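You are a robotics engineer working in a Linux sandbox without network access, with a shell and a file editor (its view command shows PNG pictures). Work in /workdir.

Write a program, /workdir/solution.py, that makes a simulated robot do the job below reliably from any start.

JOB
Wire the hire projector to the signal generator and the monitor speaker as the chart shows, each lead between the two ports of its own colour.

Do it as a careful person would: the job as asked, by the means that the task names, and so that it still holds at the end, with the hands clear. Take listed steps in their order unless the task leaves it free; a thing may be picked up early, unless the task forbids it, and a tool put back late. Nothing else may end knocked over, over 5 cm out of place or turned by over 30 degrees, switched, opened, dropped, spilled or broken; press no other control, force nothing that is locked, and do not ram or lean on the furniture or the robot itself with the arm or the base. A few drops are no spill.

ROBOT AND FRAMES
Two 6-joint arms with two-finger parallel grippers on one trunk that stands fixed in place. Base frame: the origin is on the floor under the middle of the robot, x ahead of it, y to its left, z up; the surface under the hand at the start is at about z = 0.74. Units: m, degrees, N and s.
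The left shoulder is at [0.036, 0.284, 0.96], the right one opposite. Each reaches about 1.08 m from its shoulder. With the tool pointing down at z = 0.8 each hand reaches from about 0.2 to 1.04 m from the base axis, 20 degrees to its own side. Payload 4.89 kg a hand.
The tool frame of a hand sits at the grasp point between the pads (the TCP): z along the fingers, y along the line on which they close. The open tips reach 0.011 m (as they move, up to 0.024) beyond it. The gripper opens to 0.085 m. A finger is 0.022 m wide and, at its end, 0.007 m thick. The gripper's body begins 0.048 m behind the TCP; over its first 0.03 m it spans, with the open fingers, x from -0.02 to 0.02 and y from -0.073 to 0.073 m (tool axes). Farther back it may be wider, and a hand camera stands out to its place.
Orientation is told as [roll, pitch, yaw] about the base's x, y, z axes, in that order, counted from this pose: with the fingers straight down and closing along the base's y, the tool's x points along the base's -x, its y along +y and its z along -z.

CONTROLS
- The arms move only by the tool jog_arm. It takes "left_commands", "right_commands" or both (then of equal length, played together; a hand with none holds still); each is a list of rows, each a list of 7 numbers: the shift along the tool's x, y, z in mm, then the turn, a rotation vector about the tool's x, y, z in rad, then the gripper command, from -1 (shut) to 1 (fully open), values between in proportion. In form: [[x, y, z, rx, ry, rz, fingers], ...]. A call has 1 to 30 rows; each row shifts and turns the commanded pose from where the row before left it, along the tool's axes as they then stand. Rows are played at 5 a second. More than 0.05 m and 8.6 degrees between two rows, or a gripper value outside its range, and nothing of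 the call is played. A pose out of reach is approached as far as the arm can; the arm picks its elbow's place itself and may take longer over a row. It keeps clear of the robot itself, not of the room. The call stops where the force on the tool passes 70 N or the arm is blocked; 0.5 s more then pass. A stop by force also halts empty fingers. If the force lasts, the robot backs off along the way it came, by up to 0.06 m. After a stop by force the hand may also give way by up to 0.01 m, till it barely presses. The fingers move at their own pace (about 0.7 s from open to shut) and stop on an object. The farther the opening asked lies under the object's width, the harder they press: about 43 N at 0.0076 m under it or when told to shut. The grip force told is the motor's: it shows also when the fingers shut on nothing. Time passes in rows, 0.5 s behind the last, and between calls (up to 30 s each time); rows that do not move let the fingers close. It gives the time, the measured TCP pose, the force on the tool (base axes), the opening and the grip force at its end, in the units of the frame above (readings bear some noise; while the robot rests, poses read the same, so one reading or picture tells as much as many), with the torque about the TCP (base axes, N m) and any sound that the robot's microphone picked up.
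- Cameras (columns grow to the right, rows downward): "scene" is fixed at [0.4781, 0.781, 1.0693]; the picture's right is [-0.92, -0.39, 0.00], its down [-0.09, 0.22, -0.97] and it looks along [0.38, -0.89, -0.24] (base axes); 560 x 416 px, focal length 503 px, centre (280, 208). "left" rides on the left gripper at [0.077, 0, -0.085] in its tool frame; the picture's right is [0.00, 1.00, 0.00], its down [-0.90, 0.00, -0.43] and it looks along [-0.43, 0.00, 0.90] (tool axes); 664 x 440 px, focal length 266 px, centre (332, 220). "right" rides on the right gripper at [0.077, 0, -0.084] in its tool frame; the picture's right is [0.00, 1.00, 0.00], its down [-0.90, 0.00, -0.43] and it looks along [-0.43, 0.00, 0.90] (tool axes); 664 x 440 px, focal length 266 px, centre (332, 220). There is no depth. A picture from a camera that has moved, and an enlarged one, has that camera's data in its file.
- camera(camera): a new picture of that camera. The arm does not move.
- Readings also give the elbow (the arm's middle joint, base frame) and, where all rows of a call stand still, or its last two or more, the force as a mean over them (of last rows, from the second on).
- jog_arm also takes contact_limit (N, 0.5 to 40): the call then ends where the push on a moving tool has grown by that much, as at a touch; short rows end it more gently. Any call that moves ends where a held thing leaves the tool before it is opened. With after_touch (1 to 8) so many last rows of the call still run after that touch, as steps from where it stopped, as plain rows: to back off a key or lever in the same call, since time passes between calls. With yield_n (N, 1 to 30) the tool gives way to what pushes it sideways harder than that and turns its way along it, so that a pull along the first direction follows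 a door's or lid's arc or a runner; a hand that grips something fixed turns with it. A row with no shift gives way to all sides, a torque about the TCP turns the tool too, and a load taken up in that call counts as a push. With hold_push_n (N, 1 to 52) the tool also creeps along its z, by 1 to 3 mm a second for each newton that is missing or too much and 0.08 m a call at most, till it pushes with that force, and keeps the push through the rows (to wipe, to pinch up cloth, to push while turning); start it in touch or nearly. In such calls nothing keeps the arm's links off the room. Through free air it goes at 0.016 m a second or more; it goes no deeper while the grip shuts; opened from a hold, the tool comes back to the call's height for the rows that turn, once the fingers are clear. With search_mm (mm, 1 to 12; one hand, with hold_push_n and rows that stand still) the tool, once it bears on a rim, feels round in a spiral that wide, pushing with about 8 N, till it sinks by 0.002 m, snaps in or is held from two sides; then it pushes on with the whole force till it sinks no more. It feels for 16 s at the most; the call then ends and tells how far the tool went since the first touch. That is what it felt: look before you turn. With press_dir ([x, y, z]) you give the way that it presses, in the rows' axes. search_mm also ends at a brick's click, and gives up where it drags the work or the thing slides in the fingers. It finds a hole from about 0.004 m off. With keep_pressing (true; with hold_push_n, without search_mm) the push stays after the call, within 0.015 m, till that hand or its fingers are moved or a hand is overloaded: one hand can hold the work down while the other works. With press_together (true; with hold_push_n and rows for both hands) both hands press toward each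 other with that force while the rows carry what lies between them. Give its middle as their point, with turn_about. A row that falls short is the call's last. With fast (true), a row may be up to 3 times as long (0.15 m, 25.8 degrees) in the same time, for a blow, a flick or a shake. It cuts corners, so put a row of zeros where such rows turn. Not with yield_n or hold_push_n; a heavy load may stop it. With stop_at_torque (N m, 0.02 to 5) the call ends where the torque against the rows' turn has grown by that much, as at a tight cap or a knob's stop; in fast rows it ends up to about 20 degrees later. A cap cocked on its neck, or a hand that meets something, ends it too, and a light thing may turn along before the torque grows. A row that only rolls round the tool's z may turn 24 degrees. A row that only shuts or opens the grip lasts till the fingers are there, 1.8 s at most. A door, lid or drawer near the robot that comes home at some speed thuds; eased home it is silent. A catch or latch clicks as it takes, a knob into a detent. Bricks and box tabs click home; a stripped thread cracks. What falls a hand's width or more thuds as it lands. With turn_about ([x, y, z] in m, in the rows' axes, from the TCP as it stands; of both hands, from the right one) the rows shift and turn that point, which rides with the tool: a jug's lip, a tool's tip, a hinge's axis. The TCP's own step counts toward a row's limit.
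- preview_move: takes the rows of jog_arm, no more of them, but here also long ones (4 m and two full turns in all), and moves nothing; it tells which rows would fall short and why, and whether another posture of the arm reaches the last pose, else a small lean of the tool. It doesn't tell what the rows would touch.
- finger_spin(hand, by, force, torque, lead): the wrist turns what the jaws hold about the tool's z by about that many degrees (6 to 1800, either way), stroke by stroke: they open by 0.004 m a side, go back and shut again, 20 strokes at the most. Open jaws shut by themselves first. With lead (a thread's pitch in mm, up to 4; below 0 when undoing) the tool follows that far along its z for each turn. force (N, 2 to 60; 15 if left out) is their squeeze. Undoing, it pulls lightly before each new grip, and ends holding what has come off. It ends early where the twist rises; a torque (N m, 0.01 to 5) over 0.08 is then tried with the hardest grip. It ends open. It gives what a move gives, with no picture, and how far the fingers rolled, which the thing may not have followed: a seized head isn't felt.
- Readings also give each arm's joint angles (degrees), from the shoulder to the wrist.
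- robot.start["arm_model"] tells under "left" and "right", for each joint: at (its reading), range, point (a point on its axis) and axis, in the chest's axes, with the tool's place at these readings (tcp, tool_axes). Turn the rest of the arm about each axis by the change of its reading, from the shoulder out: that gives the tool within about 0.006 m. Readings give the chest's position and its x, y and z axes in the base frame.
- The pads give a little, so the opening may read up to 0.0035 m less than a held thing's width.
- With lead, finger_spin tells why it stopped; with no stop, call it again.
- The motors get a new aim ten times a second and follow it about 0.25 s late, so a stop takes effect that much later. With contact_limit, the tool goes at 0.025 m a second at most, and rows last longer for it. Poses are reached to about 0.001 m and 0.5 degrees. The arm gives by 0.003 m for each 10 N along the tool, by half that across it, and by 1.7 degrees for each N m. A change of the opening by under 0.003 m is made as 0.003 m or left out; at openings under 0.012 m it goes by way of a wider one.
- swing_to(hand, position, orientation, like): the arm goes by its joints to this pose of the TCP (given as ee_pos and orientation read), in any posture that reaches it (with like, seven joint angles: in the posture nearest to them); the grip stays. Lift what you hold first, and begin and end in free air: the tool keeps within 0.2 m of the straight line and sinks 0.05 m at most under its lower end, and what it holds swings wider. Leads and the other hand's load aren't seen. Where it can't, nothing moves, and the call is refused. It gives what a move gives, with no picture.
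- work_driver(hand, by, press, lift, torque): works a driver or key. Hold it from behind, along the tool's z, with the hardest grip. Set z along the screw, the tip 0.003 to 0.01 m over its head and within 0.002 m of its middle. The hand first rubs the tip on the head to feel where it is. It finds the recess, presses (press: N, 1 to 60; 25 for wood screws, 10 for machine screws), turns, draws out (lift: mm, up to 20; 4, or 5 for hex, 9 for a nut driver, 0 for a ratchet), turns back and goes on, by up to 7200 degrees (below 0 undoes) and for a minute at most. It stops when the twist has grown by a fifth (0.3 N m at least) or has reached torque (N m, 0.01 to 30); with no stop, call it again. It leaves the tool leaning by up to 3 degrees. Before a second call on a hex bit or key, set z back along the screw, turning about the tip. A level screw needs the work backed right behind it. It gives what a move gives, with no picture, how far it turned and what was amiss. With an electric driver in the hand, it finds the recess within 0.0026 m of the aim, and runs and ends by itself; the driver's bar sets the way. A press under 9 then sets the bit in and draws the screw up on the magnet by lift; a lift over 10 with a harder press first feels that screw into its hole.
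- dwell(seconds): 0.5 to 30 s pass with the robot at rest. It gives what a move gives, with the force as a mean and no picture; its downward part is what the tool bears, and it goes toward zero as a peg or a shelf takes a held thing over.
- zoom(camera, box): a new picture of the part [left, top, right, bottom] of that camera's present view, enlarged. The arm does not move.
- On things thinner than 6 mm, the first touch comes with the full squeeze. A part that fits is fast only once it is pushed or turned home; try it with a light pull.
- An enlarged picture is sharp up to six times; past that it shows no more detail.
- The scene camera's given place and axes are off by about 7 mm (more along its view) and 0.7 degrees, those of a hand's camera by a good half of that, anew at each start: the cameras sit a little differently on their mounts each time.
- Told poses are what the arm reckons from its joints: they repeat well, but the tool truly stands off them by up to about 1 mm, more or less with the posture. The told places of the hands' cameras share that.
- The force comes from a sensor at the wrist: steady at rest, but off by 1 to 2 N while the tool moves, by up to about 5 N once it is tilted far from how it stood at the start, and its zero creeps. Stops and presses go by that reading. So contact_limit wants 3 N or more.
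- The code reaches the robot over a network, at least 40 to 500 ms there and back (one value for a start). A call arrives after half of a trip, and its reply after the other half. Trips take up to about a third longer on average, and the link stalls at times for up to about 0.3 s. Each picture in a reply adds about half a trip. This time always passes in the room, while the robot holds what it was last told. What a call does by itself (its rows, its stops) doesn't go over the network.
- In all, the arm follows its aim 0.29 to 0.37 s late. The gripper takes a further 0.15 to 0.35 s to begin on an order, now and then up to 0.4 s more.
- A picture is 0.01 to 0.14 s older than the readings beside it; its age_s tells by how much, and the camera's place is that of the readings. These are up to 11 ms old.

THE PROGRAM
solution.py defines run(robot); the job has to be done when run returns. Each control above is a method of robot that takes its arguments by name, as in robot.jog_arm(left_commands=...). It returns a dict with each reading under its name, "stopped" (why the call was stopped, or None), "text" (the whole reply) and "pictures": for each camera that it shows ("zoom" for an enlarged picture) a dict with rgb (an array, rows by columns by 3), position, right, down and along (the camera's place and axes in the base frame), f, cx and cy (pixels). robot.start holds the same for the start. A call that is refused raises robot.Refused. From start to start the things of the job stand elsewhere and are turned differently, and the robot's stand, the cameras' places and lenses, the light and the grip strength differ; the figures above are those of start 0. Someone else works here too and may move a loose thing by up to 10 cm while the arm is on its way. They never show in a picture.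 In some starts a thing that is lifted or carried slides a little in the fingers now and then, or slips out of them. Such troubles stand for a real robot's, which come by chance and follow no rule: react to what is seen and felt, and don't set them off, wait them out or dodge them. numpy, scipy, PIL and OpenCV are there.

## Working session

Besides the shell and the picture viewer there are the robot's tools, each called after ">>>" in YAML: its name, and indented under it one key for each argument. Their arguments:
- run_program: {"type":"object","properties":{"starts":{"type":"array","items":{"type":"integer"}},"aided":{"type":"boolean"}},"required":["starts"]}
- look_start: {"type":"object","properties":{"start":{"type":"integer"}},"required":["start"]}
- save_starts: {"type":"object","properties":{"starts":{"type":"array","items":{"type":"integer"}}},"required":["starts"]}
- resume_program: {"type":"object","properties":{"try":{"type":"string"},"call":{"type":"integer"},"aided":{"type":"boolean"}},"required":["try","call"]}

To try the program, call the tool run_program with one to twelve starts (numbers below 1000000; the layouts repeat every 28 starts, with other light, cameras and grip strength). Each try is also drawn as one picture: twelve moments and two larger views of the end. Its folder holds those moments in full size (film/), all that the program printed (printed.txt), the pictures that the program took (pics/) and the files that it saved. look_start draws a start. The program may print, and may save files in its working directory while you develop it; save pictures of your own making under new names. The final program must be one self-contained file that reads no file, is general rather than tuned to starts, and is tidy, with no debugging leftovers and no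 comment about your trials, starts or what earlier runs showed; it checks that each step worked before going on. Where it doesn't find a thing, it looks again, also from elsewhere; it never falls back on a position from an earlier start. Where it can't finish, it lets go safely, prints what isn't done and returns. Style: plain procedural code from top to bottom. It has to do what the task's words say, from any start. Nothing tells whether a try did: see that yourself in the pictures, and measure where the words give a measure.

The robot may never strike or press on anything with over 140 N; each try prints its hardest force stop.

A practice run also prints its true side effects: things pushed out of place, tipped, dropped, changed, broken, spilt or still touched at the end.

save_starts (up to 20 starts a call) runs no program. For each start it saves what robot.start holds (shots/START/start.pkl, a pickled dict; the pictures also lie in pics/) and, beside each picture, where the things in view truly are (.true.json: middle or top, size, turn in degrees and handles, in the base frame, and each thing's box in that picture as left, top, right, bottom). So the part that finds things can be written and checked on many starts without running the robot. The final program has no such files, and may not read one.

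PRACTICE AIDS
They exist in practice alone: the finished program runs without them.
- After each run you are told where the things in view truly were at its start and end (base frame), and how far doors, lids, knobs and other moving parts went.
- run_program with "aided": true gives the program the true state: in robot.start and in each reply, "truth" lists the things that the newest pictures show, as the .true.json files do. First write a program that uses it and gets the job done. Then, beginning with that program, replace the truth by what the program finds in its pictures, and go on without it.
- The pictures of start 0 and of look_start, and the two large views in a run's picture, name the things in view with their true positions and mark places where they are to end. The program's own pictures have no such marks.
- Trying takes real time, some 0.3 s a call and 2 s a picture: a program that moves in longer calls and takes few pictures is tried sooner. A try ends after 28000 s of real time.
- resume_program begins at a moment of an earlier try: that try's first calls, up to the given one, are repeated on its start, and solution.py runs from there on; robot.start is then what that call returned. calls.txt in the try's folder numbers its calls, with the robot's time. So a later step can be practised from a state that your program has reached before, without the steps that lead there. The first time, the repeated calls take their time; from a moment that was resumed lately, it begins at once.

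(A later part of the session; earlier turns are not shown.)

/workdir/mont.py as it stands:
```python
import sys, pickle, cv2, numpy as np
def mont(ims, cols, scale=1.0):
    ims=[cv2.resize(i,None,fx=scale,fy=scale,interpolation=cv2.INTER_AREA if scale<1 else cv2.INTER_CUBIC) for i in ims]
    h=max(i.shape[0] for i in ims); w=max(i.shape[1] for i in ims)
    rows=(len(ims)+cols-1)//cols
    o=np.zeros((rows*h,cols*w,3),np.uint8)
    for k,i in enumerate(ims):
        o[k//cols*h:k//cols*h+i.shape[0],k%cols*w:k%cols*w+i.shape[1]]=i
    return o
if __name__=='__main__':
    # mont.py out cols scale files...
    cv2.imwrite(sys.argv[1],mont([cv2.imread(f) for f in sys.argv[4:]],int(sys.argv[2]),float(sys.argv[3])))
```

>>> run_program:
  starts: [212,213,214,215]

```text
start 212: the program ran to its end; ended at 1525 s after 834 calls; force stops 0; side effects: none; picture: runs/038_start212/film.png
truly, at the start (base frame, m): green lead middle [0.711, 0.112, 0.743]; green plug middle [0.829, 0.135, 0.746], turned -93.0 degrees; green plug middle [0.826, 0.075, 0.746], turned -93.0 degrees; blue lead middle [0.62, 0.322, 0.742]; blue plug middle [0.722, 0.385, 0.746], turned -73.0 degrees; blue plug middle [0.74, 0.328, 0.746], turned -73.0 degrees; red lead middle [0.662, 0.021, 0.743]; red plug middle [0.782, 0.028, 0.746], turned -101.0 degrees; red plug middle [0.77, -0.031, 0.746], turned -101.0 degrees; black lead middle [0.7, 0.256, 0.743]; black plug middle [0.812, 0.291, 0.746], turned -87.0 degrees; black plug middle [0.815, 0.231, 0.746], turned -87.0 degrees; white lead middle [0.711, -0.164, 0.743]; white plug middle [0.83, -0.148, 0.746], turned -97.0 degrees; white plug middle [0.822, -0.208, 0.746], turned -97.0 degrees; orange lead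 middle [0.683, -0.338, 0.743]
truly, at the end (base frame, m): green lead middle [0.773, 0.274, 0.761]; green plug middle [0.869, 0.394, 0.782], turned -90.0 degrees; green plug middle [0.869, 0.154, 0.782], turned -91.0 degrees; blue lead middle [0.772, 0.243, 0.764]; blue plug middle [0.869, 0.362, 0.782], turned -90.0 degrees; blue plug middle [0.869, 0.122, 0.782], turned -91.0 degrees; red lead middle [0.771, 0.21, 0.764]; red plug middle [0.869, 0.329, 0.782], turned -90.0 degrees; red plug middle [0.869, 0.09, 0.782], turned -91.0 degrees; black lead middle [0.772, 0.17, 0.762]; black plug middle [0.867, 0.29, 0.782], turned -90.0 degrees; black plug middle [0.866, 0.05, 0.782], turned -91.0 degrees; white lead middle [0.779, 0.11, 0.767]; white plug middle [0.869, 0.246, 0.782], turned -89.0 degrees; white plug middle [0.869, -0.026, 0.782], turned -91.0 degrees; orange lead middle [0.754, -0.132, 0.762]
Looking again, because carrying the green lead ended early: stopped in row 8 (left hand): the held thing left the tool; the commanded pose is now the measured one
All six leads are plugged in at both ends.

start 213: the program ran to its end; ended at 1625 s after 868 calls; force stops 0; side effects: none; picture: runs/038_start213/film.png
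truly, at the start (base frame, m): green lead middle [0.688, -0.046, 0.743]; green plug middle [0.782, 0.028, 0.746], turned -66.0 degrees; green plug middle [0.806, -0.027, 0.746], turned -66.0 degrees; blue lead middle [0.68, 0.28, 0.743]; blue plug middle [0.786, 0.336, 0.746], turned -77.0 degrees; blue plug middle [0.8, 0.278, 0.746], turned -77.0 degrees; red lead middle [0.711, -0.148, 0.743]; red plug middle [0.819, -0.094, 0.746], turned -81.0 degrees; red plug middle [0.83, -0.153, 0.746], turned -77.0 degrees; black lead middle [0.68, 0.155, 0.743]; black plug middle [0.796, 0.174, 0.746], turned -96.0 degrees; black plug middle [0.79, 0.114, 0.746], turned -96.0 degrees; white lead middle [0.66, -0.172, 0.744]; white plug middle [0.782, -0.204, 0.746], turned -112.0 degrees; white plug middle [0.732, -0.265, 0.746], turned -127.0 degrees; orange lead middle [0.592, -0.334, 0.74]
truly, at the end (base frame, m): green lead middle [0.772, 0.175, 0.763]; green plug middle [0.869, 0.295, 0.782], turned -90.0 degrees; green plug middle [0.869, 0.054, 0.782], turned -90.0 degrees; blue lead middle [0.772, 0.146, 0.762]; blue plug middle [0.869, 0.263, 0.782], turned -90.0 degrees; blue plug middle [0.869, 0.022, 0.782], turned -90.0 degrees; red lead middle [0.771, 0.111, 0.764]; red plug middle [0.869, 0.23, 0.782], turned -89.0 degrees; red plug middle [0.869, -0.01, 0.782], turned -91.0 degrees; black lead middle [0.772, 0.072, 0.761]; black plug middle [0.867, 0.19, 0.782], turned -90.0 degrees; black plug middle [0.866, -0.05, 0.782], turned -91.0 degrees; white lead middle [0.78, 0.011, 0.767]; white plug middle [0.869, 0.147, 0.782], turned -89.0 degrees; white plug middle [0.869, -0.126, 0.782], turned -91.0 degrees; orange lead middle [0.752, -0.223, 0.762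]
Looking again, because carrying the red lead ended early: stopped in row 2 (right hand): the held thing left the tool; the commanded pose is now the measured one
Looking again, because carrying the orange lead ended early: stopped in row 3 (right hand): the held thing left the tool; the commanded pose is now the measured one
All six leads are plugged in at both ends.

start 214: the program ran to its end; ended at 1343 s after 813 calls; force stops 0; side effects: none; picture: runs/038_start214/film.png
truly, at the start (base frame, m): green lead middle [0.693, 0.051, 0.743]; green plug middle [0.804, 0.094, 0.746], turned -84.0 degrees; green plug middle [0.813, 0.034, 0.746], turned -84.0 degrees; blue lead middle [0.631, 0.238, 0.743]; blue plug middle [0.751, 0.247, 0.746], turned -100.0 degrees; blue plug middle [0.741, 0.188, 0.746], turned -100.0 degrees; red lead middle [0.689, -0.075, 0.743]; red plug middle [0.808, -0.054, 0.746], turned -94.0 degrees; red plug middle [0.803, -0.113, 0.746], turned -94.0 degrees; black lead middle [0.621, 0.087, 0.744]; black plug middle [0.73, 0.131, 0.746], turned -83.0 degrees; black plug middle [0.738, 0.071, 0.746], turned -82.0 degrees; white lead middle [0.683, -0.216, 0.743]; white plug middle [0.781, -0.186, 0.746], turned -67.0 degrees; white plug middle [0.805, -0.241, 0.746], turned -67.0 degrees; orange lead middle [0.614, -0.265, 0.742]
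truly, at the end (base frame, m): green lead middle [0.774, 0.222, 0.76]; green plug middle [0.869, 0.345, 0.782], turned -90.0 degrees; green plug middle [0.869, 0.104, 0.782], turned -90.0 degrees; blue lead middle [0.774, 0.198, 0.761]; blue plug middle [0.869, 0.313, 0.782], turned -90.0 degrees; blue plug middle [0.869, 0.072, 0.782], turned -91.0 degrees; red lead middle [0.771, 0.162, 0.764]; red plug middle [0.869, 0.281, 0.782], turned -90.0 degrees; red plug middle [0.869, 0.04, 0.782], turned -91.0 degrees; black lead middle [0.772, 0.122, 0.762]; black plug middle [0.866, 0.241, 0.782], turned -90.0 degrees; black plug middle [0.866, 0.0, 0.782], turned -90.0 degrees; white lead middle [0.781, 0.066, 0.767]; white plug middle [0.869, 0.198, 0.782], turned -89.0 degrees; white plug middle [0.869, -0.076, 0.782], turned -91.0 degrees; orange lead middle [0.758, -0.19, 0.762]
All six leads are plugged in at both ends.

start 215: the program ran to its end; ended at 1664 s after 894 calls; force stops 0; side effects: none; picture: runs/038_start215/film.png
truly, at the start (base frame, m): green lead middle [0.686, -0.049, 0.743]; green plug middle [0.8, -0.012, 0.746], turned -86.0 degrees; green plug middle [0.804, -0.072, 0.746], turned -86.0 degrees; blue lead middle [0.682, 0.223, 0.743]; blue plug middle [0.8, 0.249, 0.746], turned -92.0 degrees; blue plug middle [0.797, 0.189, 0.746], turned -92.0 degrees; red lead middle [0.686, -0.218, 0.743]; red plug middle [0.785, -0.15, 0.746], turned -67.0 degrees; red plug middle [0.807, -0.206, 0.746], turned -70.0 degrees; black lead middle [0.634, 0.061, 0.743]; black plug middle [0.741, 0.11, 0.746], turned -80.0 degrees; black plug middle [0.751, 0.051, 0.746], turned -80.0 degrees; white lead middle [0.698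, -0.351, 0.745]; white plug middle [0.803, -0.296, 0.746], turned 121.0 degrees; white plug middle [0.807, -0.356, 0.746], turned 82.0 degrees; orange lead middle [0.791, -0.436, 0.743]
truly, at the end (base frame, m): green lead middle [0.773, 0.127, 0.761]; green plug middle [0.869, 0.245, 0.782], turned -90.0 degrees; green plug middle [0.869, 0.004, 0.782], turned -91.0 degrees; blue lead middle [0.772, 0.094, 0.764]; blue plug middle [0.869, 0.213, 0.782], turned -90.0 degrees; blue plug middle [0.869, -0.028, 0.782], turned -90.0 degrees; red lead middle [0.771, 0.061, 0.764]; red plug middle [0.869, 0.181, 0.782], turned -90.0 degrees; red plug middle [0.869, -0.06, 0.782], turned -91.0 degrees; black lead middle [0.772, 0.021, 0.762]; black plug middle [0.866, 0.141, 0.782], turned -90.0 degrees; black plug middle [0.866, -0.1, 0.782], turned -91.0 degrees; white lead middle [0.779, -0.04, 0.769]; white plug middle [0.869, -0.176, 0.782], turned 89.0 degrees; white plug middle [0.869, 0.098, 0.782], turned 91.0 degrees; orange lead middle [0.754, -0.27, 0.763]
Looking again, because carrying the green lead ended early: stopped in row 2 (right hand): the held thing left the tool; the commanded pose is now the measured one
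Looking again, because carrying the blue lead ended early: stopped in row 2 (left hand): the held thing left the tool; the commanded pose is now the measured one
All six leads are plugged in at both ends.
```

```bash
cd /workdir && cmp solution.py final_038.py && cmp solution.py runs/038_start212/solution.py && echo same; for d in runs/038_*; do echo $d $(stat -c %y $d/solution.py | cut -c6-19) $(stat -c %y $d | cut -c6-19) $(ls $d/pics/*.png | wc -l); done; ls runs | tail -5
```

```text
same
runs/038_start212 12-31 21:10:32 12-31 22:10:37 112
runs/038_start213 12-31 21:10:32 12-31 22:11:14 131
runs/038_start214 12-31 21:10:32 12-31 22:09:38 118
runs/038_start215 12-31 21:10:32 12-31 22:09:27 158
037_start100
038_start212
038_start213
038_start214
038_start215
```

```bash
cd /workdir && cat show.py && cat > endshow.py <<'E'
import sys, glob, cv2
from mont import mont
ims = []
for d in sys.argv[2:]:
    fs = sorted(f for f in glob.glob('runs/%s/pics/*.png' % d))
    for f in (fs[-5], fs[-3], fs[-1]):
        im = cv2.imread(f); cv2.putText(im, d[4:] + ' ' + f.split('/')[-1], (5, 430), 0, 0.7, (0, 0, 255), 2); ims.append(im)
cv2.imwrite('v/a.png', mont(ims, 3, float(sys.argv[1])))
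E
python endshow.py 0.8 038_start212 038_start213 038_start214 038_start215
```

```text
import sys, glob, cv2
from mont import mont
# show.py cols scale run:k,k,a-b  (k-th picture that the program took)
def pics(d): return sorted([f for f in glob.glob('runs/%s/pics/*.png' % d) if not f.split('/')[-1].startswith('000_')], key=lambda f: int(f.split('/')[-1].split('_')[0]))
if __name__ == '__main__':
    ims = []
    for a in sys.argv[3:]:
        d, ns = a.split(':'); fs = pics(d)
        for part in ns.split(','):
            lo, hi = (part.split('-') * 2)[:2]
            for n in range(int(lo), min(int(hi), len(fs)) + 1):
                im = cv2.resize(cv2.imread(fs[n - 1]), (664, 440))[::-1, ::-1].copy(); cv2.putText(im, '%s p%d' % (d.split('start')[1], n), (5, 30), 0, 1, (0, 255, 255), 2); ims.append(im)
    cv2.imwrite('v/a.png', mont(ims, int(sys.argv[1]), float(sys.argv[2])))
```

View /workdir/v/a.png

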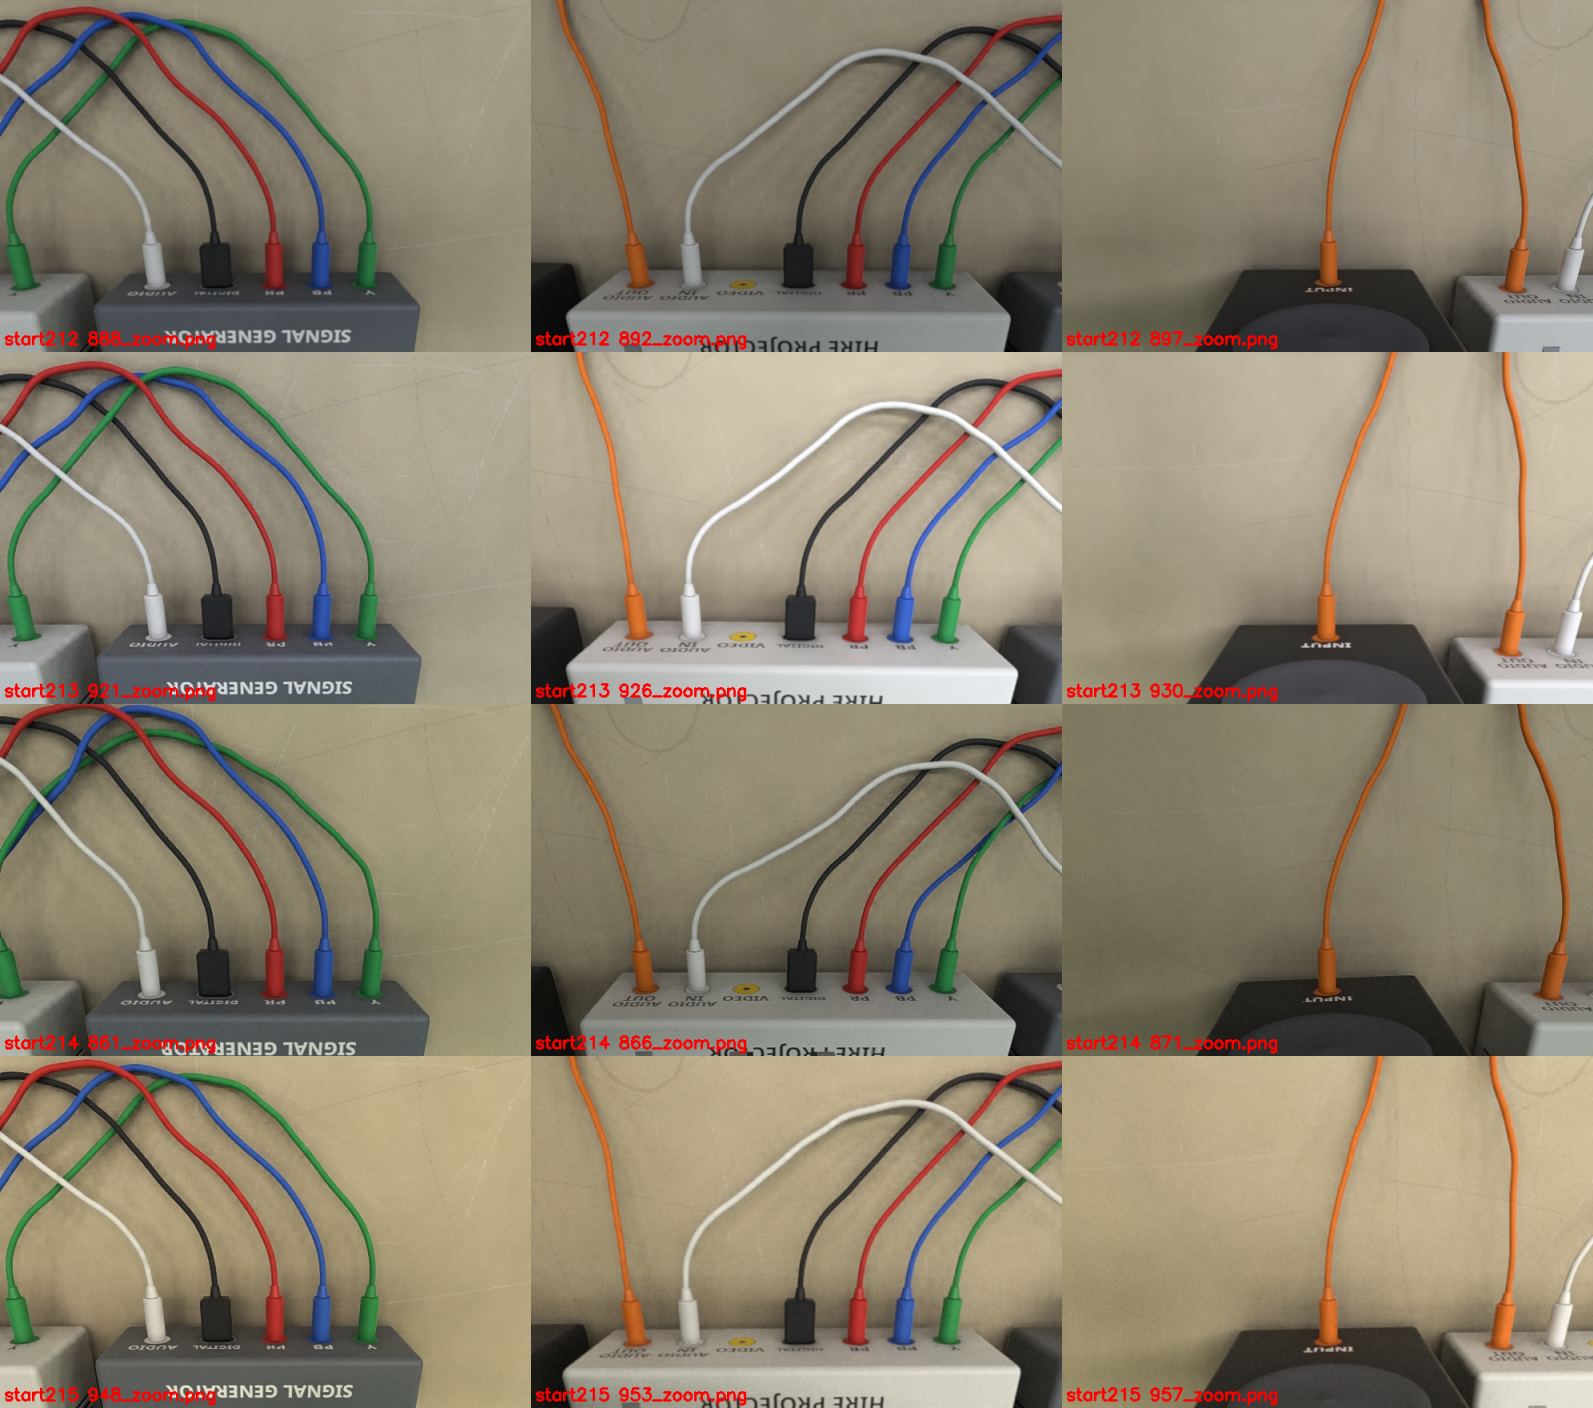

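>>> run_program:
  starts: [216,217,218,219,220,221,222,223]

```text
start 216: the program ran to its end; ended at 1075 s after 654 calls; force stops 0; side effects: none; picture: runs/039_start216/film.png
truly, at the start (base frame, m): green lead middle [0.718, 0.153, 0.744]; green plug middle [0.837, 0.172, 0.746], turned -96.0 degrees; green plug middle [0.831, 0.112, 0.746], turned -96.0 degrees; blue lead middle [0.639, 0.385, 0.743]; blue plug middle [0.757, 0.407, 0.746], turned -94.0 degrees; blue plug middle [0.753, 0.347, 0.746], turned -94.0 degrees; red lead middle [0.675, -0.051, 0.744]; red plug middle [0.767, 0.027, 0.746], turned -64.0 degrees; red plug middle [0.793, -0.027, 0.746], turned -66.0 degrees; black lead middle [0.692, 0.215, 0.744]; black plug middle [0.791, 0.278, 0.746], turned -69.0 degrees; black plug middle [0.807, 0.226, 0.746], turned -72.0 degrees; white lead middle [0.687, -0.124, 0.744]; white plug middle [0.806, -0.141, 0.746], turned -114.0 degrees; white plug middle [0.781, -0.196, 0.746], turned -114.0 degrees; orange lead middle [0.632, -0.257, 0.743]
truly, at the end (base frame, m): green lead middle [0.771, 0.271, 0.759]; green plug middle [0.869, 0.384, 0.782], turned -90.0 degrees; green plug middle [0.869, 0.154, 0.782], turned -90.0 degrees; blue lead middle [0.77, 0.238, 0.762]; blue plug middle [0.869, 0.351, 0.782], turned -90.0 degrees; blue plug middle [0.869, 0.122, 0.782], turned -90.0 degrees; red lead middle [0.786, 0.21, 0.768]; red plug middle [0.869, 0.319, 0.782], turned -90.0 degrees; red plug middle [0.869, 0.09, 0.782], turned -90.0 degrees; black lead middle [0.77, 0.167, 0.761]; black plug middle [0.866, 0.279, 0.782], turned -89.0 degrees; black plug middle [0.866, 0.05, 0.782], turned -92.0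 degrees; white lead middle [0.781, 0.115, 0.771]; white plug middle [0.869, 0.236, 0.782], turned -90.0 degrees; white plug middle [0.869, -0.026, 0.782], turned -91.0 degrees; orange lead middle [0.752, -0.117, 0.762]
All six leads are plugged in at both ends.

start 217: the program ran to its end; ended at 1156 s after 743 calls; force stops 0; side effects: none; picture: runs/039_start217/film.png
truly, at the start (base frame, m): green lead middle [0.676, 0.084, 0.743]; green plug middle [0.796, 0.086, 0.746], turned -104.0 degrees; green plug middle [0.781, 0.027, 0.746], turned -104.0 degrees; blue lead middle [0.675, 0.317, 0.743]; blue plug middle [0.794, 0.335, 0.746], turned -96.0 degrees; blue plug middle [0.788, 0.275, 0.746], turned -96.0 degrees; red lead middle [0.703, -0.043, 0.743]; red plug middle [0.822, -0.029, 0.746], turned -98.0 degrees; red plug middle [0.815, -0.088, 0.746], turned -98.0 degrees; black lead middle [0.644, 0.203, 0.743]; black plug middle [0.761, 0.195, 0.746], turned -109.0 degrees; black plug middle [0.742, 0.138, 0.746], turned -109.0 degrees; white lead middle [0.678, -0.213, 0.743]; white plug middle [0.769, -0.135, 0.746], turned -64.0 degrees; white plug middle [0.796, -0.189, 0.746], turned -64.0 degrees; orange lead middle [0.654, -0.383, 0.743]
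truly, at the end (base frame, m): green lead middle [0.773, 0.224, 0.761]; green plug middle [0.869, 0.345, 0.782], turned -90.0 degrees; green plug middle [0.869, 0.104, 0.782], turned -91.0 degrees; blue lead middle [0.772, 0.194, 0.764]; blue plug middle [0.869, 0.312, 0.782], turned -90.0 degrees; blue plug middle [0.869, 0.072, 0.782], turned -91.0 degrees; red lead middle [0.771, 0.161, 0.764]; red plug middle [0.869, 0.28, 0.782], turned -90.0 degrees; red plug middle [0.869, 0.04, 0.782], turned -91.0 degrees; black lead middle [0.772, 0.121, 0.762]; black plug middle [0.867, 0.24, 0.782], turned -90.0 degrees; black plug middle [0.866, 0.0, 0.782], turned -91.0 degrees; white lead middle [0.779, 0.061, 0.767]; white plug middle [0.869, 0.197, 0.782], turned -89.0 degrees; white plug middle [0.869, -0.076, 0.782], turned -91.0 degrees; orange lead middle [0.758, -0.189, 0.763]
All six leads are plugged in at both ends.

start 218: the program ran to its end; ended at 1830 s after 857 calls; force stops 0; side effects: none; picture: runs/039_start218/film.png
truly, at the start (base frame, m): green lead middle [0.677, -0.125, 0.743]; green plug middle [0.792, -0.092, 0.746], turned -88.0 degrees; green plug middle [0.794, -0.152, 0.746], turned -88.0 degrees; blue lead middle [0.596, 0.041, 0.741]; blue plug middle [0.695, 0.11, 0.746], turned -70.0 degrees; blue plug middle [0.715, 0.053, 0.746], turned -70.0 degrees; red lead middle [0.687, -0.276, 0.743]; red plug middle [0.795, -0.221, 0.746], turned -78.0 degrees; red plug middle [0.808, -0.28, 0.746], turned -78.0 degrees; black lead middle [0.682, 0.026, 0.744]; black plug middle [0.788, 0.059, 0.746], turned -81.0 degrees; black plug middle [0.797, 0.0, 0.746], turned -81.0 degrees; white lead middle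 [0.674, -0.367, 0.743]; white plug middle [0.786, -0.326, 0.746], turned -84.0 degrees; white plug middle [0.792, -0.385, 0.746], turned -84.0 degrees; orange lead middle [0.798, -0.559, 0.743]
truly, at the end (base frame, m): green lead middle [0.772, 0.075, 0.763]; green plug middle [0.869, 0.195, 0.782], turned -90.0 degrees; green plug middle [0.869, -0.046, 0.782], turned -90.0 degrees; blue lead middle [0.772, 0.042, 0.762]; blue plug middle [0.869, 0.163, 0.782], turned -90.0 degrees; blue plug middle [0.869, -0.078, 0.782], turned -90.0 degrees; red lead middle [0.771, 0.011, 0.764]; red plug middle [0.869, 0.131, 0.782], turned -89.0 degrees; red plug middle [0.869, -0.11, 0.782], turned -91.0 degrees; black lead middle [0.773, -0.025, 0.76]; black plug middle [0.866, 0.091, 0.782], turned -90.0 degrees; black plug middle [0.866, -0.15, 0.782], turned -90.0 degrees; white lead middle [0.779, -0.089, 0.766]; white plug middle [0.869, 0.048, 0.782], turned -89.0 degrees; white plug middle [0.869, -0.226, 0.782], turned -91.0 degrees; orange lead middle [0.759, -0.338, 0.763]
All six leads are plugged in at both ends.

start 219: the program ran to its end; ended at 1231 s after 766 calls; force stops 0; side effects: none; picture: runs/039_start219/film.png
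truly, at the start (base frame, m): green lead middle [0.712, 0.029, 0.743]; green plug middle [0.83, 0.054, 0.746], turned -92.0 degrees; green plug middle [0.827, -0.006, 0.746], turned -92.0 degrees; blue lead middle [0.693, 0.265, 0.743]; blue plug middle [0.81, 0.293, 0.746], turned -91.0 degrees; blue plug middle [0.808, 0.233, 0.746], turned -91.0 degrees; red lead middle [0.702, -0.057, 0.743]; red plug middle [0.821, -0.067, 0.746], turned -109.0 degrees; red plug middle [0.801, -0.124, 0.746], turned -109.0 degrees; black lead middle [0.711, 0.157, 0.743]; black plug middle [0.828, 0.153, 0.746], turned -107.0 degrees; black plug middle [0.81, 0.095, 0.746], turned -107.0 degrees; white lead middle [0.642, -0.241, 0.743]; white plug middle [0.749, -0.186, 0.746], turned -77.0 degrees; white plug middle [0.762, -0.245, 0.746], turned -77.0 degrees; orange lead middle [0.692, -0.358, 0.743]
truly, at the end (base frame, m): green lead middle [0.776, 0.182, 0.76]; green plug middle [0.869, 0.303, 0.782], turned -90.0 degrees; green plug middle [0.869, 0.054, 0.782], turned -90.0 degrees; blue lead middle [0.774, 0.147, 0.763]; blue plug middle [0.869, 0.271, 0.782], turned -89.0 degrees; blue plug middle [0.869, 0.022, 0.782], turned -90.0 degrees; red lead middle [0.773, 0.116, 0.764]; red plug middle [0.869, 0.239, 0.782], turned -89.0 degrees; red plug middle [0.869, -0.01, 0.782], turned -90.0 degrees; black lead middle [0.774, 0.076, 0.762]; black plug middle [0.866, 0.199, 0.782], turned -90.0 degrees; black plug middle [0.866, -0.05, 0.782], turned -90.0 degrees; white lead middle [0.781, 0.015, 0.768]; white plug middle [0.869, 0.156, 0.782], turned -89.0 degrees; white plug middle [0.869, -0.126, 0.782], turned -91.0 degrees; orange lead middle [0.753,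 -0.235, 0.762]
All six leads are plugged in at both ends.

start 220: the program ran to its end; ended at 1262 s after 761 calls; force stops 0; side effects: none; picture: runs/039_start220/film.png
truly, at the start (base frame, m): green lead middle [0.715, -0.017, 0.743]; green plug middle [0.822, 0.038, 0.746], turned -77.0 degrees; green plug middle [0.835, -0.02, 0.746], turned -77.0 degrees; blue lead middle [0.645, 0.302, 0.743]; blue plug middle [0.764, 0.314, 0.746], turned -98.0 degrees; blue plug middle [0.755, 0.255, 0.746], turned -98.0 degrees; red lead middle [0.691, -0.097, 0.744]; red plug middle [0.809, -0.084, 0.746], turned -91.0 degrees; red plug middle [0.804, -0.131, 0.746], turned -96.0 degrees; black lead middle [0.675, 0.135, 0.743]; black plug middle [0.784, 0.18, 0.746], turned -82.0 degrees; black plug middle [0.792, 0.12, 0.746], turned -82.0 degrees; white lead middle [0.673, -0.144, 0.744]; white plug middle [0.784, -0.186, 0.746], turned -123.0 degrees; white plug middle [0.752, -0.234, 0.746], turned -128.0 degrees; orange lead middle [0.625, -0.267, 0.743]
truly, at the end (base frame, m): green lead middle [0.772, 0.175, 0.763]; green plug middle [0.869, 0.294, 0.782], turned -90.0 degrees; green plug middle [0.869, 0.054, 0.782], turned -90.0 degrees; blue lead middle [0.772, 0.145, 0.762]; blue plug middle [0.869, 0.262, 0.782], turned -90.0 degrees; blue plug middle [0.869, 0.022, 0.782], turned -90.0 degrees; red lead middle [0.77, 0.111, 0.766]; red plug middle [0.869, 0.23, 0.782], turned -89.0 degrees; red plug middle [0.869, -0.01, 0.782], turned -91.0 degrees; black lead middle [0.773, 0.072, 0.76]; black plug middle [0.867, 0.19, 0.782], turned -90.0 degrees; black plug middle [0.866, -0.05, 0.782], turned -90.0 degrees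; white lead middle [0.78, 0.012, 0.766]; white plug middle [0.869, 0.147, 0.782], turned -89.0 degrees; white plug middle [0.869, -0.126, 0.782], turned -91.0 degrees; orange lead middle [0.758, -0.235, 0.762]
Looking again, because the fingers came down on something beside the green lead
All six leads are plugged in at both ends.

start 221: the program ran to its end; ended at 1568 s after 885 calls; force stops 0; side effects: none; picture: runs/039_start221/film.png
truly, at the start (base frame, m): green lead middle [0.678, 0.078, 0.743]; green plug middle [0.785, 0.133, 0.746], turned -78.0 degrees; green plug middle [0.798, 0.074, 0.746], turned -78.0 degrees; blue lead middle [0.698, 0.368, 0.745]; blue plug middle [0.797, 0.409, 0.746], turned 119.0 degrees; blue plug middle [0.817, 0.36, 0.746], turned 82.0 degrees; red lead middle [0.711, -0.027, 0.743]; red plug middle [0.83, -0.014, 0.746], turned -98.0 degrees; red plug middle [0.822, -0.073, 0.746], turned -98.0 degrees; black lead middle [0.703, 0.276, 0.745]; black plug middle [0.81, 0.225, 0.746], turned 70.0 degrees; black plug middle [0.765, 0.194, 0.746], turned 28.0 degrees; white lead middle [0.691, -0.141, 0.743]; white plug middle [0.81, -0.149, 0.746], turned -109.0 degrees; white plug middle [0.791, -0.206, 0.746], turned -109.0 degrees; orange lead middle [0.703, -0.362, 0.743]
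truly, at the end (base frame, m): green lead middle [0.778, 0.282, 0.76]; green plug middle [0.869, 0.409, 0.782], turned -91.0 degrees; green plug middle [0.869, 0.154, 0.782], turned -90.0 degrees; blue lead middle [0.775, 0.249, 0.765]; blue plug middle [0.869, 0.122, 0.782], turned 89.0 degrees; blue plug middle [0.869, 0.376, 0.782], turned 91.0 degrees; red lead middle [0.774, 0.217, 0.765]; red plug middle [0.869, 0.344, 0.782], turned -89.0 degrees; red plug middle [0.869, 0.09, 0.782], turned -91.0 degrees; black lead middle [0.8, 0.19, 0.775]; black plug middle [0.866, 0.304, 0.782], turned 91.0 degrees; black plug middle [0.866, 0.05, 0.782], turned 88.0 degrees; white lead middle [0.783, 0.118, 0.769]; white plug middle [0.869, 0.261, 0.782], turned -89.0 degrees; white plug middle [0.869, -0.026, 0.782], turned -91.0 degrees; orange lead middle [0.758, -0.138, 0.762]
Looking again, because carrying the green lead ended early: stopped in row 2 (left hand): the force on the tool changed by as much as was asked; the commanded pose now lies on the row's line, as far along as the tool got
Looking again, because carrying the blue lead ended early: stopped in row 3 (left hand): the held thing left the tool; the commanded pose is now the measured one
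All six leads are plugged in at both ends.

start 222: the program ran to its end; ended at 1536 s after 901 calls; force stops 0; side effects: none; picture: runs/039_start222/film.png
truly, at the start (base frame, m): green lead middle [0.716, 0.028, 0.748]; green plug middle [0.821, 0.078, 0.746], turned -77.0 degrees; green plug middle [0.835, 0.02, 0.746], turned -77.0 degrees; blue lead middle [0.711, 0.348, 0.743]; blue plug middle [0.821, 0.3, 0.746], turned -128.0 degrees; blue plug middle [0.784, 0.253, 0.746], turned -128.0 degrees; red lead middle [0.662, -0.102, 0.743]; red plug middle [0.769, -0.048, 0.746], turned -78.0 degrees; red plug middle [0.782, -0.106, 0.746], turned -78.0 degrees; black lead middle [0.633, 0.06, 0.743]; black plug middle [0.75, 0.075, 0.746], turned -98.0 degrees; black plug middle [0.742, 0.015, 0.746], turned -98.0 degrees; white lead middle [0.671, -0.203, 0.743]; white plug middle [0.79, -0.19, 0.746], turned -98.0 degrees; white plug middle [0.782, -0.249, 0.746], turned -98.0 degrees; orange lead middle [0.642, -0.416, 0.743]
truly, at the end (base frame, m): green lead middle [0.774, 0.177, 0.763]; green plug middle [0.869, 0.294, 0.782], turned -89.0 degrees; green plug middle [0.869, 0.054, 0.782], turned -91.0 degrees; blue lead middle [0.772, 0.144, 0.762]; blue plug middle [0.869, 0.262, 0.782], turned -90.0 degrees; blue plug middle [0.869, 0.022, 0.782], turned -91.0 degrees; red lead middle [0.771, 0.111, 0.763]; red plug middle [0.869, 0.23, 0.782], turned -89.0 degrees; red plug middle [0.869, -0.01, 0.782], turned -91.0 degrees; black lead middle [0.773, 0.072, 0.761]; black plug middle [0.866, 0.19, 0.782], turned -90.0 degrees; black plug middle [0.866, -0.05, 0.782], turned -90.0 degrees; white lead middle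 [0.779, 0.011, 0.767]; white plug middle [0.869, 0.147, 0.782], turned -89.0 degrees; white plug middle [0.869, -0.126, 0.782], turned -91.0 degrees; orange lead middle [0.757, -0.232, 0.762]
Looking again, because carrying the green lead ended early: stopped in row 4 (left hand): the held thing left the tool; the commanded pose is now the measured one
Looking again, because carrying the red lead ended early: stopped in row 6 (left hand): the held thing left the tool; the commanded pose is now the measured one
Looking again, because carrying the white lead ended early: stopped in row 2 (right hand): the held thing left the tool; the commanded pose is now the measured one
All six leads are plugged in at both ends.

start 223: the program ran to its end; ended at 1263 s after 689 calls; force stops 0; side effects: none; picture: runs/039_start223/film.png
truly, at the start (base frame, m): green lead middle [0.68, 0.111, 0.743]; green plug middle [0.798, 0.135, 0.746], turned -93.0 degrees; green plug middle [0.795, 0.075, 0.746], turned -93.0 degrees; blue lead middle [0.701, 0.302, 0.743]; blue plug middle [0.779, 0.393, 0.746], turned -55.0 degrees; blue plug middle [0.814, 0.344, 0.746], turned -55.0 degrees; red lead middle [0.691, -0.059, 0.743]; red plug middle [0.788, 0.012, 0.746], turned -68.0 degrees; red plug middle [0.81, -0.044, 0.746], turned -68.0 degrees; black lead middle [0.665, 0.207, 0.743]; black plug middle [0.779, 0.239, 0.746], turned -88.0 degrees; black plug middle [0.779, 0.179, 0.746], turned -90.0 degrees; white lead middle [0.67, -0.197, 0.743]; white plug middle [0.778, -0.144, 0.746], turned -78.0 degrees; white plug middle [0.79, -0.202, 0.746], turned -78.0 degrees; orange lead middle [0.643, -0.312, 0.743]
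truly, at the end (base frame, m): green lead middle [0.773, 0.276, 0.764]; green plug middle [0.869, 0.399, 0.782], turned -90.0 degrees; green plug middle [0.869, 0.154, 0.782], turned -90.0 degrees; blue lead middle [0.773, 0.245, 0.762]; blue plug middle [0.869, 0.367, 0.782], turned -90.0 degrees; blue plug middle [0.869, 0.122, 0.782], turned -90.0 degrees; red lead middle [0.772, 0.213, 0.765]; red plug middle [0.869, 0.335, 0.782], turned -90.0 degrees; red plug middle [0.869, 0.09, 0.782], turned -91.0 degrees; black lead middle [0.773, 0.172, 0.761]; black plug middle [0.866, 0.294, 0.782], turned -89.0 degrees; black plug middle [0.866, 0.05, 0.782], turned -90.0 degrees; white lead middle [0.78, 0.113, 0.768]; white plug middle [0.869, 0.252, 0.782], turned -90.0 degrees; white plug middle [0.869, -0.026, 0.782], turned -91.0 degrees; orange lead middle [0.753, -0.134, 0.762]
All six leads are plugged in at both ends.
```

```bash
cd /workdir && sed -i "s/fs = sorted(f for f in glob.glob('runs\/%s\/pics\/\*.png' % d))/fs = sorted(glob.glob('runs\/%s\/pics\/*.png' % d), key=lambda f: int(f.split('\/')[-1].split('_')[0]))/" endshow.py && python endshow.py 0.8 039_start216 039_start217 039_start218 039_start219 && cp v/a.png v/end1.png && python endshow.py 0.8 039_start220 039_start221 039_start222 039_start223 && cp v/a.png v/end2.png
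```

```text
(no output)
```

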